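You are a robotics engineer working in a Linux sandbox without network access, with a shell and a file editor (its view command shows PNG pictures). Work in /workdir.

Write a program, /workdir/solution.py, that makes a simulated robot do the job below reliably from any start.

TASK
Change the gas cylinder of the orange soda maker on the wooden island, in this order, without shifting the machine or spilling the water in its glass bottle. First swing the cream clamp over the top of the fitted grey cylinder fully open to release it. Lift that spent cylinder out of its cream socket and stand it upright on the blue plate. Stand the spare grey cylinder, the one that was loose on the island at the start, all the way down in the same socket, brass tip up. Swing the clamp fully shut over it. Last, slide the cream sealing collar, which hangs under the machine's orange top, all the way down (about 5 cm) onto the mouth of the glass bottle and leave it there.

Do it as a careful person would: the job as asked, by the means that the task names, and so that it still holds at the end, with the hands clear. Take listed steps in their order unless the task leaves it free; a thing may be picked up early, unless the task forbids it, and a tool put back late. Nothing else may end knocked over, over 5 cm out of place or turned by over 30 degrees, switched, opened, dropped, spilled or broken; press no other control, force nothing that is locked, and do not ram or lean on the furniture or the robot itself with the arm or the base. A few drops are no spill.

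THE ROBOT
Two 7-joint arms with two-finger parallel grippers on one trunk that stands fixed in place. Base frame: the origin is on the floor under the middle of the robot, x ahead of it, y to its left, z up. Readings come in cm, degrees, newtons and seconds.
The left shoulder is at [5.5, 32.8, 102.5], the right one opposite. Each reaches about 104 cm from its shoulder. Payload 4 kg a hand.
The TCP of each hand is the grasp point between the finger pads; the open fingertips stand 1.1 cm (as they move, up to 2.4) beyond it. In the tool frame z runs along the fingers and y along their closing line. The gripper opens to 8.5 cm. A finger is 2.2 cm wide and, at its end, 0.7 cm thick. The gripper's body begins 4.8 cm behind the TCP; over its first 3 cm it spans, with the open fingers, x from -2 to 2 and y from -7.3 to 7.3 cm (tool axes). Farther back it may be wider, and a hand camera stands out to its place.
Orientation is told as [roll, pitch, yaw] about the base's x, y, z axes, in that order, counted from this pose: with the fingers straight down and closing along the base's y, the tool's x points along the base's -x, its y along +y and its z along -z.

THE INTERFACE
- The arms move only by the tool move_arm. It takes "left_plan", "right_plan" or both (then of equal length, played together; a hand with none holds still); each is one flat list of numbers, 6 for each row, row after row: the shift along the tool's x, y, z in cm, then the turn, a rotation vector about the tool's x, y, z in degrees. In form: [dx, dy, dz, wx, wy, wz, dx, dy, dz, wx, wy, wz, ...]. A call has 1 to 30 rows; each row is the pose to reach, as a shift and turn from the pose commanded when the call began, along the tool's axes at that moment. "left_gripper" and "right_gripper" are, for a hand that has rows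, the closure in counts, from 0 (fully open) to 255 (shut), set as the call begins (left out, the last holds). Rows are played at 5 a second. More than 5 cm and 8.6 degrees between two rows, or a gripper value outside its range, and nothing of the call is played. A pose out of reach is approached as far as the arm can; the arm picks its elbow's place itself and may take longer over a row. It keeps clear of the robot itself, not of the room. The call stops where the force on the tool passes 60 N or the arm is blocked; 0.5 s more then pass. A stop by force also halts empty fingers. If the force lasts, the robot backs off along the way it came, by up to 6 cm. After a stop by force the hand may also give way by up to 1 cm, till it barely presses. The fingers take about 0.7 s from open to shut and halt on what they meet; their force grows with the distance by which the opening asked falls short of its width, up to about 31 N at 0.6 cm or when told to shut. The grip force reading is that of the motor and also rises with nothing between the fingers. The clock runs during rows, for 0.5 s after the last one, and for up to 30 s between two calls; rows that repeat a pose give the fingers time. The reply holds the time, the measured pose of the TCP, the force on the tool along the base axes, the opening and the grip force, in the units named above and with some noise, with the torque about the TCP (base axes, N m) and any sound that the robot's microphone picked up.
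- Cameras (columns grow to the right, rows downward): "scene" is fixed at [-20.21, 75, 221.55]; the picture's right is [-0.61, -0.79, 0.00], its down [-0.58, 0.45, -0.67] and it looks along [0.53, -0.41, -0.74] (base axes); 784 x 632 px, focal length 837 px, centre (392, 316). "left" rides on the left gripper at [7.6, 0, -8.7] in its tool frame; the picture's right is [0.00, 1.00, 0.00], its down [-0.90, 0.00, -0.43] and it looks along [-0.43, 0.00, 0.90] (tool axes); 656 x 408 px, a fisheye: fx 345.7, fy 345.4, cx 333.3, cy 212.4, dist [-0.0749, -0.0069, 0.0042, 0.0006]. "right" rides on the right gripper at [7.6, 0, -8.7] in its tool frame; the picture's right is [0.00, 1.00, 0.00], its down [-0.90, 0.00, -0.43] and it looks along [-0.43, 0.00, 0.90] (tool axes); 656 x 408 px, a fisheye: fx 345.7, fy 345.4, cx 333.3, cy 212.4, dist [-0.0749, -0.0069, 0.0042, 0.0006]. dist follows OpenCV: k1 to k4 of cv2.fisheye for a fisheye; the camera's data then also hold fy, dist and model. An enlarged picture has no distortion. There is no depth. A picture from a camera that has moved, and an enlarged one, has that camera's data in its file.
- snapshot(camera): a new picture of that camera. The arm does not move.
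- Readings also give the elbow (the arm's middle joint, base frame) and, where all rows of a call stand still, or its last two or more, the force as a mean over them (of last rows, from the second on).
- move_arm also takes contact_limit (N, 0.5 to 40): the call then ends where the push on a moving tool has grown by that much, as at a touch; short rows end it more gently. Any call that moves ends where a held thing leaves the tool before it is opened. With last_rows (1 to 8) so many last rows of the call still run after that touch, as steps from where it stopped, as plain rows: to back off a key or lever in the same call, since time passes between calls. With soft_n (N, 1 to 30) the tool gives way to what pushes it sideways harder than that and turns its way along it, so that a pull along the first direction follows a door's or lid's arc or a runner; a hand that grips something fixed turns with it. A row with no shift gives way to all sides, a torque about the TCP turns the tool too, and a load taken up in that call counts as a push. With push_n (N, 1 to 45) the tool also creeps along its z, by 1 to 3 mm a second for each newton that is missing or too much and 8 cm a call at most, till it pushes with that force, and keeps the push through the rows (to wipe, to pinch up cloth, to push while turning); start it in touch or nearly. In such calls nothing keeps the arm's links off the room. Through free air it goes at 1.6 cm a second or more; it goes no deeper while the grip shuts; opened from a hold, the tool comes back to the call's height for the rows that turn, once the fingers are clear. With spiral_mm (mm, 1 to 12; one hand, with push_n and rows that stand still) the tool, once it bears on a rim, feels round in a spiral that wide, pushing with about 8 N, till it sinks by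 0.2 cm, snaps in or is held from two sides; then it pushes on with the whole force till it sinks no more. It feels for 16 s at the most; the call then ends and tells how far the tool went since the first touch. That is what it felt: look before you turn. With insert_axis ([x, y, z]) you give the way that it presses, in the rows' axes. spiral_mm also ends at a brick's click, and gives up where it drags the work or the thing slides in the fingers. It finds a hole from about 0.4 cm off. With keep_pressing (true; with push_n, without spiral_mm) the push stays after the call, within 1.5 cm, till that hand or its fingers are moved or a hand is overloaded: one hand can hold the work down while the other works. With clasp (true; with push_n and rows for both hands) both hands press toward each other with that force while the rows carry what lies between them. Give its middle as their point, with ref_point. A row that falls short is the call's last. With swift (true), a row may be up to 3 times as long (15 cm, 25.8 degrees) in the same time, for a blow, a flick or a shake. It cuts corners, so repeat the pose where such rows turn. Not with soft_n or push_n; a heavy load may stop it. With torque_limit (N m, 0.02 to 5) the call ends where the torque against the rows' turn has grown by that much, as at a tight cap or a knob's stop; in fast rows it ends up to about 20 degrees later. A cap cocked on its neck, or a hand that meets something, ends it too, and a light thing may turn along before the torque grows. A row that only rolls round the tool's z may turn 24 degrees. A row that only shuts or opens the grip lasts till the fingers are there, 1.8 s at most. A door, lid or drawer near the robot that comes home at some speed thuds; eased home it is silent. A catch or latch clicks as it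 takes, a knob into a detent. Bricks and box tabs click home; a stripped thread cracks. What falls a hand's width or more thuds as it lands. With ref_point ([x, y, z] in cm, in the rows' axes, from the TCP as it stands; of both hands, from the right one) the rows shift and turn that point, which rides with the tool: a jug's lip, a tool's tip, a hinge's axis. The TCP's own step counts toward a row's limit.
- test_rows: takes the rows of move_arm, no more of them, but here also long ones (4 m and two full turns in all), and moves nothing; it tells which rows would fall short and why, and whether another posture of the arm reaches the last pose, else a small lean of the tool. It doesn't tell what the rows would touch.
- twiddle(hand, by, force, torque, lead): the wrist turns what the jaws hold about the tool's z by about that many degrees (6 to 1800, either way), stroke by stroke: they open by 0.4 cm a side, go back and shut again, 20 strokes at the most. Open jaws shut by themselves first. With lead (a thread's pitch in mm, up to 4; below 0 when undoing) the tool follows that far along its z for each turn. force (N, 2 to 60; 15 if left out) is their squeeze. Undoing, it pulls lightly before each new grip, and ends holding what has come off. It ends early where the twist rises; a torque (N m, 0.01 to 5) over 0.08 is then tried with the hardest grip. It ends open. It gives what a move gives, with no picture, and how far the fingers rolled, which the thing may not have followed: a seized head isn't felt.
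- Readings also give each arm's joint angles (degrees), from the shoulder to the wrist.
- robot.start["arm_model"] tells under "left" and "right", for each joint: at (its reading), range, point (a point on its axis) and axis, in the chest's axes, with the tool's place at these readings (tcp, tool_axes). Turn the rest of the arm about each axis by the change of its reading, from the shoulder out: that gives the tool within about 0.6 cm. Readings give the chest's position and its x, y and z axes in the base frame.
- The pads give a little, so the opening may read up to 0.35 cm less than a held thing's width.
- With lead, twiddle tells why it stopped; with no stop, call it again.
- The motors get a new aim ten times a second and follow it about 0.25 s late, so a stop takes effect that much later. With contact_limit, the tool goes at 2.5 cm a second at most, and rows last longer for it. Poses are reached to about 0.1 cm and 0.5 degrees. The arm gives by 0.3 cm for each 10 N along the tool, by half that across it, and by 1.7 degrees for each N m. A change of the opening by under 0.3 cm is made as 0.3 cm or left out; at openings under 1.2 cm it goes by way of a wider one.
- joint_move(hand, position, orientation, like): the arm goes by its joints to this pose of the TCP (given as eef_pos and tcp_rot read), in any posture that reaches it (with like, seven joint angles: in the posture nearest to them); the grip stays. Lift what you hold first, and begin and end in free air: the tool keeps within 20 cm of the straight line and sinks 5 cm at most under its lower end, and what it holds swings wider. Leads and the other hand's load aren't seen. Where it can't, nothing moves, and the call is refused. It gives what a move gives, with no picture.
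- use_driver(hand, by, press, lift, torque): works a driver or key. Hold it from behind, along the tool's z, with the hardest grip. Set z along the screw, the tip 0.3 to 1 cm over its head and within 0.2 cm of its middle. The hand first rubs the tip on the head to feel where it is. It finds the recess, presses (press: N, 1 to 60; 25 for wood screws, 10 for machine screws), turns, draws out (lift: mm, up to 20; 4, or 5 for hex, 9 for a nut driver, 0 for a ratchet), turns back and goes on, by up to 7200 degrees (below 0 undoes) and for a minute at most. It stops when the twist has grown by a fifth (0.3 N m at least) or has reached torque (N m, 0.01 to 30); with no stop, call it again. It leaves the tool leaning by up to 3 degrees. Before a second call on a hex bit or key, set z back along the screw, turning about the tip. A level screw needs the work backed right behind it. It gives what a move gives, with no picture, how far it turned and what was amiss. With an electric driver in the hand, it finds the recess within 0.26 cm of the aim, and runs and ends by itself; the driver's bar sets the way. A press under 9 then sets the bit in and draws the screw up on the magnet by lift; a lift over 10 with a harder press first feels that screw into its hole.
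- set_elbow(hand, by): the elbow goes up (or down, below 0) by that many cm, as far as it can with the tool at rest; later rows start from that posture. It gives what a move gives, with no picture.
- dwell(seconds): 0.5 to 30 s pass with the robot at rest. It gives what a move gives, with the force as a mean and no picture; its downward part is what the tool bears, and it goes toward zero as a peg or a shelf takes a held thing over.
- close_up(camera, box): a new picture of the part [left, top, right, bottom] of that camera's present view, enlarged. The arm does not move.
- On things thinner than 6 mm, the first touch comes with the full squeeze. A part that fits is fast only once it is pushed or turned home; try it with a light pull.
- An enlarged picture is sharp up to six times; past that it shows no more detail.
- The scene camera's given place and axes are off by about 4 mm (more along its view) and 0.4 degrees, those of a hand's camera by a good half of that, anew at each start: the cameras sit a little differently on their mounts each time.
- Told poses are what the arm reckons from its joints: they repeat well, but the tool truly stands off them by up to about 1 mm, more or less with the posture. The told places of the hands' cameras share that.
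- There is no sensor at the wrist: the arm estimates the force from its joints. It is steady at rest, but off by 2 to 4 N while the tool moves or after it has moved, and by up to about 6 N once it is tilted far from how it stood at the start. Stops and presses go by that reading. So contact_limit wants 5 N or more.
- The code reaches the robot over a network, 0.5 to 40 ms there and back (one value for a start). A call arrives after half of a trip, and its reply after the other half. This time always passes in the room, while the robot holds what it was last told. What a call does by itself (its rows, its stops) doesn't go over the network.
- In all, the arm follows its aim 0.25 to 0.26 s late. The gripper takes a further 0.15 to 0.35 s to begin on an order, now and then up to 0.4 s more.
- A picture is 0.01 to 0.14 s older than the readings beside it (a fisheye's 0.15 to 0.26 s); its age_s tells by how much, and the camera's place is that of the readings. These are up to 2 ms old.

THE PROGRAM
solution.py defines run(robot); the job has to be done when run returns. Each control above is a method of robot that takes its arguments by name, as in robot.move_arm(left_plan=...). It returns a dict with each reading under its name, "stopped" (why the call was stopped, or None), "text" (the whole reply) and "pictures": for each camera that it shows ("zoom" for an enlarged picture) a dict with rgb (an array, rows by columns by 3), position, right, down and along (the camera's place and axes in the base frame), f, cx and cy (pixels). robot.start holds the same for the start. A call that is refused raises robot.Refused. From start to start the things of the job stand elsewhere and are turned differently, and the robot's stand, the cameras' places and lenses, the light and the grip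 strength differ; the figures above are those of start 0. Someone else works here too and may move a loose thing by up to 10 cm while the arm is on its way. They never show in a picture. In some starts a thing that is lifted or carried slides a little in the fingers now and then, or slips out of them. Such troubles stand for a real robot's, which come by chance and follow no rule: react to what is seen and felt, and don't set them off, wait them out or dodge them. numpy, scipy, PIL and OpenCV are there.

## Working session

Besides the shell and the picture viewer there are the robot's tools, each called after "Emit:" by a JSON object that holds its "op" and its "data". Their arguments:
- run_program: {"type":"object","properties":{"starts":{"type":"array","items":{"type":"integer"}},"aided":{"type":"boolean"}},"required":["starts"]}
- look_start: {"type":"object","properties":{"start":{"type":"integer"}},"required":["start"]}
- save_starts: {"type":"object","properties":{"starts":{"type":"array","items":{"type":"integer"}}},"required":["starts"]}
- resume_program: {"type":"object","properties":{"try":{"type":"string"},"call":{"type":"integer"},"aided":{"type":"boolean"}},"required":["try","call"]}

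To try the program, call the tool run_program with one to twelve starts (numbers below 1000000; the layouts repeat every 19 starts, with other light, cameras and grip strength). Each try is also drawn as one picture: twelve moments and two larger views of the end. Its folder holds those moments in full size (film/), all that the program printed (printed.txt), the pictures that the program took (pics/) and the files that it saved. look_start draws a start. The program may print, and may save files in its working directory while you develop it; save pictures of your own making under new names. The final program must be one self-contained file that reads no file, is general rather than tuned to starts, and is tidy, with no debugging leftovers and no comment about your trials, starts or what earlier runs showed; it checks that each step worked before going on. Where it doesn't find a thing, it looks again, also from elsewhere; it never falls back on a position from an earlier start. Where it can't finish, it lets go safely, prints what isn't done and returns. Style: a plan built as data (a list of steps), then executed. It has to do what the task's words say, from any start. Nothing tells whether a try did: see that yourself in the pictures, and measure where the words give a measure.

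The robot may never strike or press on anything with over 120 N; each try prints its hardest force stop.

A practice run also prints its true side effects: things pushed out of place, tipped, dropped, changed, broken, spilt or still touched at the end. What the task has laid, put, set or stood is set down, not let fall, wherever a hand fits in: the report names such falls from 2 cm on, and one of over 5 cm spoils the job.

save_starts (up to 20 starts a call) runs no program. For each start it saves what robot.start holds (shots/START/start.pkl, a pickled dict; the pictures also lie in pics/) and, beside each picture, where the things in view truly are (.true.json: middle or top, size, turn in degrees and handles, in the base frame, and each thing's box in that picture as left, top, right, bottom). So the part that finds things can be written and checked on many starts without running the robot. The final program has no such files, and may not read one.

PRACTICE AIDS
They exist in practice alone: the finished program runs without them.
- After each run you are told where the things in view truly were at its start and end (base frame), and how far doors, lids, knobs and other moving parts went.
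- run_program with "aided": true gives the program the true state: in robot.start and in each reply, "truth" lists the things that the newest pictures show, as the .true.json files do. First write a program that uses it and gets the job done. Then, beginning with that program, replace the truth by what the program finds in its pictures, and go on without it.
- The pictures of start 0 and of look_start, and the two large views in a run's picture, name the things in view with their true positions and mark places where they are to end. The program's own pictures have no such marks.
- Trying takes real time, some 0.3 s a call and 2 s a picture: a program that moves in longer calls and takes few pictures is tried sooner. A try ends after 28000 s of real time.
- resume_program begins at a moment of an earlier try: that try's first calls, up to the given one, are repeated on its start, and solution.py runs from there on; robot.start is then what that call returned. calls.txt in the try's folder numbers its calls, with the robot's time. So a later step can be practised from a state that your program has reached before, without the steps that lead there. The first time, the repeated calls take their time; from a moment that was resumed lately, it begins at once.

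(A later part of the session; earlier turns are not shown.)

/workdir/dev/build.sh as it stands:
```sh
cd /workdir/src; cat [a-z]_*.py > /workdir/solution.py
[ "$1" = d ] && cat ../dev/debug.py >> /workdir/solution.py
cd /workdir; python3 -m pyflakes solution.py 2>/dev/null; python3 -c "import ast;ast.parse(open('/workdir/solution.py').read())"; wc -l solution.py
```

Emit:
{"op": "run_program", "data": {"starts": [240,241,242,243,244,245,246,228,229,230,231,238], "aided": true}}

```text
start 240: the program ran to its end; ended at 102 s after 90 calls; force stops 0; side effects: none; picture: runs/035_start240/film.png
truly, at the start (base frame, cm): soda maker cylinder clamp middle [67.5, 12.5, 123.7], turned to -0.0 degrees (shut 0.0, open 100.0); soda gas cylinder middle [67.5, 12.8, 107.8], turned 0.0 degrees; side plate middle [42.2, 52.0, 92.1], turned 14.0 degrees; soda gas cylinder middle [74.1, -6.4, 106.0], turned 37.0 degrees; soda maker cylinder bay top [67.5, 12.8, 92.8], turned -180.0 degrees; soda maker sealing head middle [67.5, 26.0, 117.4], slid to 0.06 (shut 0.0, open 5.3); soda maker middle [67.5, 19.8, 107.7], turned -180.0 degrees; soda carafe middle [67.5, 25.0, 101.9], turned -135.0 degrees; soda maker gas button middle [67.5, 24.0, 124.8], slid to -0.0 (shut 0.0, open 0.3)
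truly, at the end (base frame, cm): soda maker cylinder clamp middle [67.5, 15.2, 128.4], turned to 80.5 degrees (shut 0.0, open 100.0); soda gas cylinder middle [67.5, 12.8, 107.8], turned 0.0 degrees; side plate middle [42.2, 52.0, 92.1], turned 14.0 degrees; soda gas cylinder middle [74.1, -6.4, 106.0], turned 37.0 degrees; soda maker cylinder bay top [67.5, 12.8, 92.8], turned -180.0 degrees; soda maker sealing head middle [67.5, 26.0, 117.4], slid to 0.05 (shut 0.0, open 5.3); soda maker gas button middle [67.5, 24.0, 124.8], slid to -0.0 (shut 0.0, open 0.3); soda maker middle [67.5, 19.8, 107.7], turned -180.0 degrees; soda carafe middle [67.5, 25.0, 101.9], turned -135.0 degrees
truly, parts that move: soda maker cylinder clamp turns from 0 (shut) to 100 (open) degrees: -0 at the start, -0 to 100 on the way, 80.5 at the end; soda maker sealing head slides from 0 (shut) to 53 (open) mm: 0.6 at the start, 0.5 to 0.6 on the way, 0.5 at the end; soda maker gas button slides from 0 (shut) to 3 (open) mm: -0 at the start, -0 to -0 on the way, -0 at the end
100.0 100.0:0.0:0.3 99.6:0.1:1.6 99.6:0.3:1.7 99.6:0.4:1.4 98.8:0.5:2.4 97.1:0.5:2.4 93.1:0.5:0.6 92.3:0.5:0.4 90.3:0.5:0.1 80.5:0.0:-0.4
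calls 79 t 102.4

start 241: the program ran to its end; ended at 101 s after 91 calls; force stops 0; side effects: none; picture: runs/035_start241/film.png
truly, at the start (base frame, cm): soda maker cylinder clamp middle [86.1, 25.8, 123.7], turned to -0.0 degrees (shut 0.0, open 100.0); soda gas cylinder middle [86.1, 26.1, 107.8], turned 0.0 degrees; side plate middle [67.5, 59.6, 92.1], turned 136.0 degrees; soda gas cylinder middle [79.0, 6.3, 106.0], turned -95.0 degrees; soda maker sealing head middle [86.1, 39.3, 117.4], slid to 0.06 (shut 0.0, open 5.3)
truly, at the end (base frame, cm): soda maker cylinder clamp middle [86.1, 28.4, 128.4], turned to 79.7 degrees (shut 0.0, open 100.0); soda gas cylinder middle [86.1, 26.1, 107.8], turned 0.0 degrees; side plate middle [67.5, 59.6, 92.1], turned 136.0 degrees; soda gas cylinder middle [79.0, 6.3, 106.0], turned -95.0 degrees; soda maker cylinder bay top [86.1, 26.1, 92.8], turned -180.0 degrees; soda maker sealing head middle [86.1, 39.3, 117.4], slid to 0.05 (shut 0.0, open 5.3); soda maker gas button middle [86.1, 37.3, 124.8], slid to -0.0 (shut 0.0, open 0.3); soda maker middle [86.1, 33.1, 107.7], turned -180.0 degrees; soda carafe middle [86.1, 38.3, 101.9], turned -135.0 degrees
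truly, parts that move: soda maker cylinder clamp turns from 0 (shut) to 100 (open) degrees: -0 at the start, -0 to 100 on the way, 79.7 at the end; soda maker sealing head slides from 0 (shut) to 53 (open) mm: 0.6 at the start, 0.5 to 0.6 on the way, 0.5 at the end; soda maker gas button slides from 0 (shut) to 3 (open) mm: -0 at the start, -0 to -0 on the way, -0 at the end
100.0 100.0:0.0:0.7 99.9:0.0:1.3 99.6:0.3:1.0 99.7:0.4:3.0 99.1:0.5:2.6 97.3:0.5:3.7 94.7:0.5:3.7 90.8:0.4:1.9 90.9:0.5:1.1 89.2:0.5:2.9 79.7:0.0:1.2
calls 79 t 101.1

start 242: the program ran to its end; ended at 116 s after 113 calls; force stops 0; side effects: none; picture: runs/035_start242/film.png
truly, at the start (base frame, cm): soda maker cylinder clamp middle [63.1, 36.4, 123.7], turned to -0.0 degrees (shut 0.0, open 100.0); soda gas cylinder middle [63.1, 36.7, 107.8], turned 0.0 degrees; side plate middle [22.1, 53.2, 92.1], turned -65.0 degrees; soda gas cylinder middle [68.5, 23.3, 106.0], turned 127.0 degrees; soda maker cylinder bay top [63.1, 36.7, 92.8], turned -180.0 degrees; soda maker sealing head middle [63.1, 49.9, 117.4], slid to 0.06 (shut 0.0, open 5.3); soda maker middle [63.1, 43.7, 107.7], turned -180.0 degrees; soda maker gas button middle [63.1, 47.9, 124.8], slid to -0.0 (shut 0.0, open 0.3); soda carafe middle [63.1, 48.9, 101.9], turned -135.0 degrees
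truly, at the end (base frame, cm): soda maker cylinder clamp middle [63.1, 39.0, 128.4], turned to 79.9 degrees (shut 0.0, open 100.0); soda gas cylinder middle [63.1, 36.7, 107.8], turned 0.0 degrees; side plate middle [22.1, 53.2, 92.1], turned -65.0 degrees; soda gas cylinder middle [68.5, 23.3, 106.0], turned 127.0 degrees; soda maker cylinder bay top [63.1, 36.7, 92.8], turned -180.0 degrees; soda maker sealing head middle [63.1, 49.9, 117.4], slid to 0.05 (shut 0.0, open 5.3); soda maker gas button middle [63.1, 47.9, 124.8], slid to -0.0 (shut 0.0, open 0.3); soda maker middle [63.1, 43.7, 107.7], turned -180.0 degrees; soda carafe middle [63.1, 48.9, 101.9], turned -135.0 degrees
truly, parts that move: soda maker cylinder clamp turns from 0 (shut) to 100 (open) degrees: -0 at the start, -0 to 100 on the way, 79.9 at the end; soda maker sealing head slides from 0 (shut) to 53 (open) mm: 0.6 at the start, 0.5 to 0.6 on the way, 0.5 at the end; soda maker gas button slides from 0 (shut) to 3 (open) mm: -0 at the start, -0 to -0 on the way, -0 at the end
100.0 100.0:0.0:2.2 99.7:0.0:3.7 99.7:0.2:5.2 99.7:0.4:2.1 99.4:0.5:3.8 98.0:0.5:3.5 94.4:0.5:4.6 94.0:0.5:3.5 90.6:0.5:2.1 90.1:0.5:2.6 79.9:0.0:0.5
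calls 101 t 116.4

start 243: the program ran to its end; ended at 103 s after 90 calls; force stops 0; side effects: none; picture: runs/035_start243/film.png
truly, at the start (base frame, cm): soda maker cylinder clamp middle [83.9, 35.1, 123.7], turned to -0.0 degrees (shut 0.0, open 100.0); soda gas cylinder middle [83.9, 35.4, 107.8], turned 0.0 degrees; side plate middle [47.4, 77.4, 92.1], turned -92.0 degrees; soda gas cylinder middle [83.0, 10.2, 106.0], turned 36.0 degrees; soda maker cylinder bay top [83.9, 35.4, 92.8], turned -180.0 degrees; soda maker sealing head middle [83.9, 48.5, 117.4], slid to 0.06 (shut 0.0, open 5.3)
truly, at the end (base frame, cm): soda maker cylinder clamp middle [83.9, 37.8, 128.4], turned to 81.8 degrees (shut 0.0, open 100.0); soda gas cylinder middle [83.9, 35.4, 107.8], turned 0.0 degrees; side plate middle [47.4, 77.4, 92.1], turned -92.0 degrees; soda gas cylinder middle [83.0, 10.2, 106.0], turned 36.0 degrees; soda maker cylinder bay top [83.9, 35.4, 92.8], turned -180.0 degrees; soda maker sealing head middle [83.9, 48.5, 117.4], slid to 0.05 (shut 0.0, open 5.3); soda maker gas button middle [83.9, 46.6, 124.8], slid to -0.0 (shut 0.0, open 0.3); soda maker middle [83.9, 42.3, 107.7], turned -180.0 degrees; soda carafe middle [83.9, 47.6, 101.9], turned -135.0 degrees
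truly, parts that move: soda maker cylinder clamp turns from 0 (shut) to 100 (open) degrees: -0 at the start, -0 to 100 on the way, 81.8 at the end; soda maker sealing head slides from 0 (shut) to 53 (open) mm: 0.6 at the start, 0.5 to 0.6 on the way, 0.5 at the end; soda maker gas button slides from 0 (shut) to 3 (open) mm: -0 at the start, -0 to -0 on the way, -0 at the end
100.0 99.8:0.0:0.1 99.7:0.0:1.0 99.7:0.2:1.1 99.7:0.4:2.2 99.2:0.4:3.8 98.2:0.4:5.0 93.0:0.4:2.7 93.0:0.4:2.4 91.0:0.4:2.3 81.8:0.0:-0.6
calls 79 t 103.0

start 244: the program ran to its end; ended at 105 s after 98 calls; force stops 0; side effects: none; picture: runs/035_start244/film.png
truly, at the start (base frame, cm): soda maker cylinder clamp middle [65.3, 10.3, 123.7], turned to -0.0 degrees (shut 0.0, open 100.0); soda gas cylinder middle [65.3, 10.6, 107.8], turned 0.0 degrees; side plate middle [35.9, 42.3, 92.1], turned 4.0 degrees; soda gas cylinder middle [80.0, -9.6, 106.0], turned 13.0 degrees; soda maker cylinder bay top [65.3, 10.6, 92.8], turned -180.0 degrees; soda maker sealing head middle [65.3, 23.8, 117.4], slid to 0.06 (shut 0.0, open 5.3); soda maker middle [65.3, 17.6, 107.7], turned -180.0 degrees; soda carafe middle [65.3, 22.8, 101.9], turned -135.0 degrees; soda maker gas button middle [65.3, 21.8, 124.8], slid to -0.0 (shut 0.0, open 0.3)
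truly, at the end (base frame, cm): soda maker cylinder clamp middle [65.3, 13.0, 128.4], turned to 80.4 degrees (shut 0.0, open 100.0); soda gas cylinder middle [65.3, 10.6, 107.8], turned 0.0 degrees; side plate middle [35.9, 42.3, 92.1], turned 4.0 degrees; soda gas cylinder middle [80.0, -9.6, 106.0], turned 13.0 degrees; soda maker cylinder bay top [65.3, 10.6, 92.8], turned -180.0 degrees; soda maker sealing head middle [65.3, 23.8, 117.4], slid to 0.05 (shut 0.0, open 5.3); soda maker gas button middle [65.3, 21.8, 124.8], slid to -0.0 (shut 0.0, open 0.3); soda maker middle [65.3, 17.6, 107.7], turned -180.0 degrees; soda carafe middle [65.3, 22.8, 101.9], turned -135.0 degrees
truly, parts that move: soda maker cylinder clamp turns from 0 (shut) to 100 (open) degrees: -0 at the start, -0 to 100 on the way, 80.4 at the end; soda maker sealing head slides from 0 (shut) to 53 (open) mm: 0.6 at the start, 0.5 to 0.6 on the way, 0.5 at the end; soda maker gas button slides from 0 (shut) to 3 (open) mm: -0 at the start, -0 to -0 on the way, -0 at the end
100.0 100.0:0.0:-0.4 99.8:0.0:0.4 99.5:0.2:0.8 99.6:0.3:0.4 99.6:0.5:0.6 98.9:0.5:2.4 97.0:0.5:2.2 93.1:0.5:1.6 92.2:0.5:0.8 90.7:0.5:0.2 80.5:0.0:-0.5
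calls 86 t 104.7

start 245: the program ran to its end; ended at 101 s after 92 calls; force stops 0; side effects: none; picture: runs/035_start245/film.png
truly, at the start (base frame, cm): soda maker cylinder clamp middle [78.1, 19.7, 123.7], turned to -0.0 degrees (shut 0.0, open 100.0); soda gas cylinder middle [78.1, 20.0, 107.8], turned 0.0 degrees; side plate middle [39.7, 51.3, 92.1], turned 77.0 degrees; soda gas cylinder middle [81.8, -11.1, 106.0], turned -84.0 degrees; soda maker cylinder bay top [78.1, 20.0, 92.8], turned -180.0 degrees; soda maker sealing head middle [78.1, 33.2, 117.4], slid to 0.06 (shut 0.0, open 5.3); soda maker middle [78.1, 27.0, 107.7], turned -180.0 degrees; soda maker gas button middle [78.1, 31.2, 124.8], slid to -0.0 (shut 0.0, open 0.3); soda carafe middle [78.1, 32.2, 101.9], turned -135.0 degrees
truly, at the end (base frame, cm): soda maker cylinder clamp middle [78.1, 22.5, 128.5], turned to 82.2 degrees (shut 0.0, open 100.0); soda gas cylinder middle [78.1, 20.0, 107.8], turned 0.0 degrees; side plate middle [39.7, 51.3, 92.1], turned 77.0 degrees; soda gas cylinder middle [81.8, -11.1, 106.0], turned -84.0 degrees; soda maker cylinder bay top [78.1, 20.0, 92.8], turned -180.0 degrees; soda maker sealing head middle [78.1, 33.2, 117.4], slid to 0.05 (shut 0.0, open 5.3); soda maker gas button middle [78.1, 31.2, 124.8], slid to -0.0 (shut 0.0, open 0.3); soda maker middle [78.1, 27.0, 107.7], turned -180.0 degrees; soda carafe middle [78.1, 32.2, 101.9], turned -135.0 degrees
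truly, parts that move: soda maker cylinder clamp turns from 0 (shut) to 100 (open) degrees: -0 at the start, -0 to 100 on the way, 82.2 at the end; soda maker sealing head slides from 0 (shut) to 53 (open) mm: 0.6 at the start, 0.5 to 0.6 on the way, 0.5 at the end; soda maker gas button slides from 0 (shut) to 3 (open) mm: -0 at the start, -0 to -0 on the way, -0 at the end
100.0 100.0:0.0:0.5 99.8:0.0:0.7 99.7:0.2:1.8 99.6:0.3:1.3 99.2:0.5:1.6 98.8:0.5:4.0 94.8:0.5:2.4 93.3:0.5:2.4 92.0:0.5:2.7 82.2:0.0:1.7
calls 81 t 101.2

start 246: the program ran to its end; ended at 99 s after 90 calls; force stops 0; side effects: none; picture: runs/035_start246/film.png
truly, at the start (base frame, cm): soda maker cylinder clamp middle [70.5, 27.3, 123.7], turned to -0.0 degrees (shut 0.0, open 100.0); soda gas cylinder middle [70.5, 27.6, 107.8], turned 0.0 degrees; side plate middle [33.5, 50.8, 92.1], turned -67.0 degrees; soda gas cylinder middle [73.9, -3.6, 106.0], turned 114.0 degrees; soda maker cylinder bay top [70.5, 27.6, 92.8], turned -180.0 degrees; soda maker sealing head middle [70.5, 40.8, 117.4], slid to 0.06 (shut 0.0, open 5.3); soda maker middle [70.5, 34.6, 107.7], turned -180.0 degrees; soda maker gas button middle [70.5, 38.8, 124.8], slid to -0.0 (shut 0.0, open 0.3); soda carafe middle [70.5, 39.8, 101.9], turned -135.0 degrees
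truly, at the end (base frame, cm): soda maker cylinder clamp middle [70.5, 29.9, 128.4], turned to 79.7 degrees (shut 0.0, open 100.0); soda gas cylinder middle [70.5, 27.6, 107.8], turned 0.0 degrees; side plate middle [33.5, 50.8, 92.1], turned -67.0 degrees; soda gas cylinder middle [73.9, -3.6, 106.0], turned 114.0 degrees; soda maker cylinder bay top [70.5, 27.6, 92.8], turned -180.0 degrees; soda maker sealing head middle [70.5, 40.8, 117.4], slid to 0.05 (shut 0.0, open 5.3); soda maker gas button middle [70.5, 38.8, 124.8], slid to -0.0 (shut 0.0, open 0.3); soda maker middle [70.5, 34.6, 107.7], turned -180.0 degrees; soda carafe middle [70.5, 39.8, 101.9], turned -135.0 degrees
truly, parts that move: soda maker cylinder clamp turns from 0 (shut) to 100 (open) degrees: -0 at the start, -0 to 100 on the way, 79.7 at the end; soda maker sealing head slides from 0 (shut) to 53 (open) mm: 0.6 at the start, 0.5 to 0.6 on the way, 0.5 at the end; soda maker gas button slides from 0 (shut) to 3 (open) mm: -0 at the start, -0 to -0 on the way, -0 at the end
100.0 100.0:0.0:0.9 99.7:0.1:3.0 99.6:0.3:1.9 99.6:0.4:0.8 99.1:0.5:2.6 97.0:0.5:4.6 94.2:0.5:2.6 93.0:0.5:2.4 90.9:0.5:1.6 89.3:0.5:2.5 79.7:0.0:2.4
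calls 78 t 99.5

start 228: the program ran to its end; ended at 100 s after 85 calls; force stops 0; side effects: none; picture: runs/035_start228/film.png
truly, at the start (base frame, cm): soda maker cylinder clamp middle [83.2, 28.3, 123.7], turned to -0.0 degrees (shut 0.0, open 100.0); soda gas cylinder middle [83.2, 28.6, 107.8], turned 0.0 degrees; side plate middle [40.4, 32.0, 92.1], turned 9.0 degrees; soda gas cylinder middle [75.7, 2.4, 106.0], turned -161.0 degrees; soda maker cylinder bay top [83.2, 28.6, 92.8], turned -180.0 degrees; soda maker sealing head middle [83.2, 41.8, 117.4], slid to 0.06 (shut 0.0, open 5.3)
truly, at the end (base frame, cm): soda maker cylinder clamp middle [83.2, 31.1, 128.5], turned to 82.4 degrees (shut 0.0, open 100.0); soda gas cylinder middle [83.2, 28.6, 107.8], turned 0.0 degrees; side plate middle [40.4, 32.0, 92.1], turned 9.0 degrees; soda gas cylinder middle [75.7, 2.4, 106.0], turned -161.0 degrees; soda maker cylinder bay top [83.2, 28.6, 92.8], turned -180.0 degrees; soda maker sealing head middle [83.2, 41.8, 117.4], slid to 0.05 (shut 0.0, open 5.3); soda maker gas button middle [83.2, 39.8, 124.8], slid to -0.0 (shut 0.0, open 0.3); soda maker middle [83.2, 35.5, 107.7], turned -180.0 degrees; soda carafe middle [83.2, 40.8, 101.9], turned -135.0 degrees
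truly, parts that move: soda maker cylinder clamp turns from 0 (shut) to 100 (open) degrees: -0 at the start, -0 to 100 on the way, 82.4 at the end; soda maker sealing head slides from 0 (shut) to 53 (open) mm: 0.6 at the start, 0.5 to 0.6 on the way, 0.5 at the end; soda maker gas button slides from 0 (shut) to 3 (open) mm: -0 at the start, -0 to -0 on the way, -0 at the end
100.0 99.8:0.0:-1.2 99.7:0.1:1.3 99.7:0.3:0.7 99.6:0.5:0.1 99.2:0.5:2.1 97.5:0.5:3.7 93.7:0.5:0.9 93.0:0.5:1.1 90.3:0.5:0.2 82.4:0.0:-1.0
calls 74 t 99.7

start 229: the program ran to its end; ended at 101 s after 94 calls; force stops 0; side effects: none; picture: runs/035_start229/film.png
truly, at the start (base frame, cm): soda maker cylinder clamp middle [71.4, 19.3, 123.7], turned to -0.0 degrees (shut 0.0, open 100.0); soda gas cylinder middle [71.4, 19.6, 107.8], turned 0.0 degrees; side plate middle [30.8, 49.7, 92.1], turned 75.0 degrees; soda gas cylinder middle [76.8, -8.6, 106.0], turned -50.0 degrees; soda maker cylinder bay top [71.4, 19.6, 92.8], turned -180.0 degrees; soda maker sealing head middle [71.4, 32.8, 117.4], slid to 0.06 (shut 0.0, open 5.3); soda maker middle [71.4, 26.6, 107.7], turned -180.0 degrees; soda maker gas button middle [71.4, 30.8, 124.8], slid to -0.0 (shut 0.0, open 0.3); soda carafe middle [71.4, 31.8, 101.9], turned -135.0 degrees
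truly, at the end (base frame, cm): soda maker cylinder clamp middle [71.4, 21.9, 128.4], turned to 79.9 degrees (shut 0.0, open 100.0); soda gas cylinder middle [71.4, 19.6, 107.8], turned 0.0 degrees; side plate middle [30.8, 49.7, 92.1], turned 75.0 degrees; soda gas cylinder middle [76.8, -8.6, 106.0], turned -50.0 degrees; soda maker cylinder bay top [71.4, 19.6, 92.8], turned -180.0 degrees; soda maker sealing head middle [71.4, 32.8, 117.4], slid to 0.05 (shut 0.0, open 5.3); soda maker gas button middle [71.4, 30.8, 124.8], slid to -0.0 (shut 0.0, open 0.3); soda maker middle [71.4, 26.6, 107.7], turned -180.0 degrees; soda carafe middle [71.4, 31.8, 101.9], turned -135.0 degrees
truly, parts that move: soda maker cylinder clamp turns from 0 (shut) to 100 (open) degrees: -0 at the start, -0 to 100 on the way, 79.9 at the end; soda maker sealing head slides from 0 (shut) to 53 (open) mm: 0.6 at the start, 0.5 to 0.6 on the way, 0.5 at the end; soda maker gas button slides from 0 (shut) to 3 (open) mm: -0 at the start, -0 to -0 on the way, -0 at the end
100.0 100.0:0.0:-0.7 99.8:0.1:0.4 99.6:0.2:-0.3 99.6:0.4:0.7 99.3:0.5:1.2 97.6:0.5:3.1 94.0:0.5:2.8 93.1:0.5:1.5 91.2:0.5:2.2 89.2:0.5:2.3 79.9:0.0:0.9
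calls 82 t 101.5

start 230: the program ran to its end; ended at 101 s after 93 calls; force stops 0; side effects: none; picture: runs/035_start230/film.png
truly, at the start (base frame, cm): soda maker cylinder clamp middle [64.2, -25.1, 123.7], turned to -0.0 degrees (shut 0.0, open 100.0); soda gas cylinder middle [64.4, -24.9, 107.8], turned -45.0 degrees; side plate middle [57.7, 22.8, 92.1], turned -97.0 degrees; soda gas cylinder middle [49.1, -52.4, 106.0], turned 132.0 degrees; soda maker cylinder bay top [64.4, -24.9, 92.8], turned 135.0 degrees; soda maker sealing head middle [73.7, -15.6, 117.4], slid to 0.06 (shut 0.0, open 5.3); soda maker middle [69.3, -20.0, 107.7], turned 135.0 degrees; soda maker gas button middle [72.3, -17.0, 124.8], slid to -0.0 (shut 0.0, open 0.3); soda carafe middle [73.0, -16.3, 101.9], turned 180.0 degrees
truly, at the end (base frame, cm): soda maker cylinder clamp middle [66.1, -23.2, 128.4], turned to 80.9 degrees (shut 0.0, open 100.0); soda gas cylinder middle [64.4, -24.9, 107.8], turned -45.0 degrees; side plate middle [57.7, 22.8, 92.1], turned -97.0 degrees; soda gas cylinder middle [49.1, -52.4, 106.0], turned 132.0 degrees; soda maker cylinder bay top [64.4, -24.9, 92.8], turned 135.0 degrees; soda maker sealing head middle [73.7, -15.6, 117.4], slid to 0.05 (shut 0.0, open 5.3); soda maker gas button middle [72.3, -17.0, 124.8], slid to -0.0 (shut 0.0, open 0.3); soda maker middle [69.3, -20.0, 107.7], turned 135.0 degrees; soda carafe middle [73.0, -16.3, 101.9], turned -180.0 degrees
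truly, parts that move: soda maker cylinder clamp turns from 0 (shut) to 100 (open) degrees: -0 at the start, -0 to 100 on the way, 80.9 at the end; soda maker sealing head slides from 0 (shut) to 53 (open) mm: 0.6 at the start, 0.5 to 0.6 on the way, 0.5 at the end; soda maker gas button slides from 0 (shut) to 3 (open) mm: -0 at the start, -0 to -0 on the way, -0 at the end
100.0 100.0:0.0:1.3 99.8:0.0:2.5 99.5:0.3:3.0 99.6:0.4:3.0 99.3:0.6:3.7 97.6:0.6:3.8 95.2:0.6:3.5 93.5:0.6:4.2 90.8:0.6:3.1 80.9:0.0:1.2
calls 82 t 101.4

start 231: the program ran to its end; ended at 100 s after 90 calls; force stops 0; side effects: none; picture: runs/035_start231/film.png
truly, at the start (base frame, cm): soda maker cylinder clamp middle [71.7, 33.2, 123.7], turned to -0.0 degrees (shut 0.0, open 100.0); soda gas cylinder middle [71.7, 33.5, 107.8], turned 0.0 degrees; side plate middle [38.4, 49.4, 92.1], turned -160.0 degrees; soda gas cylinder middle [65.7, 13.9, 106.0], turned -160.0 degrees; soda maker cylinder bay top [71.7, 33.5, 92.8], turned -180.0 degrees; soda maker sealing head middle [71.7, 46.6, 117.4], slid to 0.06 (shut 0.0, open 5.3); soda maker middle [71.7, 40.4, 107.7], turned -180.0 degrees; soda maker gas button middle [71.7, 44.7, 124.8], slid to -0.0 (shut 0.0, open 0.3); soda carafe middle [71.7, 45.7, 101.9], turned -135.0 degrees
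truly, at the end (base frame, cm): soda maker cylinder clamp middle [71.7, 35.9, 128.4], turned to 80.9 degrees (shut 0.0, open 100.0); soda gas cylinder middle [71.7, 33.5, 107.8], turned 0.0 degrees; side plate middle [38.4, 49.4, 92.1], turned -160.0 degrees; soda gas cylinder middle [65.7, 13.9, 106.0], turned -160.0 degrees; soda maker sealing head middle [71.7, 46.6, 117.4], slid to 0.05 (shut 0.0, open 5.3); soda maker gas button middle [71.7, 44.7, 124.8], slid to -0.0 (shut 0.0, open 0.3); soda maker middle [71.7, 40.4, 107.7], turned -180.0 degrees; soda carafe middle [71.7, 45.7, 101.9], turned -135.0 degrees
truly, parts that move: soda maker cylinder clamp turns from 0 (shut) to 100 (open) degrees: -0 at the start, -0 to 100 on the way, 80.9 at the end; soda maker sealing head slides from 0 (shut) to 53 (open) mm: 0.6 at the start, 0.5 to 0.6 on the way, 0.5 at the end; soda maker gas button slides from 0 (shut) to 3 (open) mm: -0 at the start, -0 to -0 on the way, -0 at the end
100.0 100.0:0.0:-1.0 99.9:0.0:-0.3 99.6:0.1:1.6 99.6:0.3:1.1 99.7:0.4:0.5 98.9:0.4:3.6 96.1:0.4:3.8 93.2:0.4:3.0 92.6:0.4:2.9 89.8:0.4:1.8 80.9:0.0:-0.3
calls 78 t 99.5

start 238: the program ran to its end; ended at 102 s after 91 calls; force stops 0; side effects: none; picture: runs/035_start238/film.png
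truly, at the start (base frame, cm): soda maker cylinder clamp middle [75.5, 15.2, 123.7], turned to -0.0 degrees (shut 0.0, open 100.0); soda gas cylinder middle [75.5, 15.5, 107.8], turned 0.0 degrees; side plate middle [34.9, 33.2, 92.1], turned 118.0 degrees; soda gas cylinder middle [74.1, -10.0, 106.0], turned 67.0 degrees; soda maker cylinder bay top [75.5, 15.5, 92.8], turned -180.0 degrees; soda maker sealing head middle [75.5, 28.7, 117.4], slid to 0.06 (shut 0.0, open 5.3); soda maker middle [75.5, 22.5, 107.7], turned -180.0 degrees; soda maker gas button middle [75.5, 26.7, 124.8], slid to -0.0 (shut 0.0, open 0.3); soda carafe middle [75.5, 27.7, 101.9], turned -135.0 degrees
truly, at the end (base frame, cm): soda maker cylinder clamp middle [75.5, 17.9, 128.4], turned to 81.1 degrees (shut 0.0, open 100.0); soda gas cylinder middle [75.5, 15.5, 107.8], turned 0.0 degrees; side plate middle [34.9, 33.2, 92.1], turned 118.0 degrees; soda gas cylinder middle [74.1, -10.0, 106.0], turned 67.0 degrees; soda maker cylinder bay top [75.5, 15.5, 92.8], turned -180.0 degrees; soda maker sealing head middle [75.5, 28.7, 117.4], slid to 0.05 (shut 0.0, open 5.3); soda maker gas button middle [75.5, 26.7, 124.8], slid to -0.0 (shut 0.0, open 0.3); soda maker middle [75.5, 22.5, 107.7], turned -180.0 degrees; soda carafe middle [75.5, 27.7, 101.9], turned -135.0 degrees
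truly, parts that move: soda maker cylinder clamp turns from 0 (shut) to 100 (open) degrees: -0 at the start, -0 to 100 on the way, 81.1 at the end; soda maker sealing head slides from 0 (shut) to 53 (open) mm: 0.6 at the start, 0.5 to 0.6 on the way, 0.5 at the end; soda maker gas button slides from 0 (shut) to 3 (open) mm: -0 at the start, -0 to -0 on the way, -0 at the end
100.0 100.0:0.0:0.3 99.9:0.0:-0.4 99.7:0.1:1.0 99.6:0.3:2.4 99.6:0.5:2.2 99.0:0.5:3.4 97.4:0.5:3.1 92.6:0.5:-1.1 92.8:0.5:-1.6 91.1:0.5:-0.1 81.1:0.0:-0.9
calls 79 t 102.2
```

```bash
cd /workdir && sh dev/build.sh && cmp solution.py dev/solution_032.py && cmp solution.py runs/032_start240/solution.py && echo same-as-tested
```

```text
1676 solution.py
same-as-tested
```

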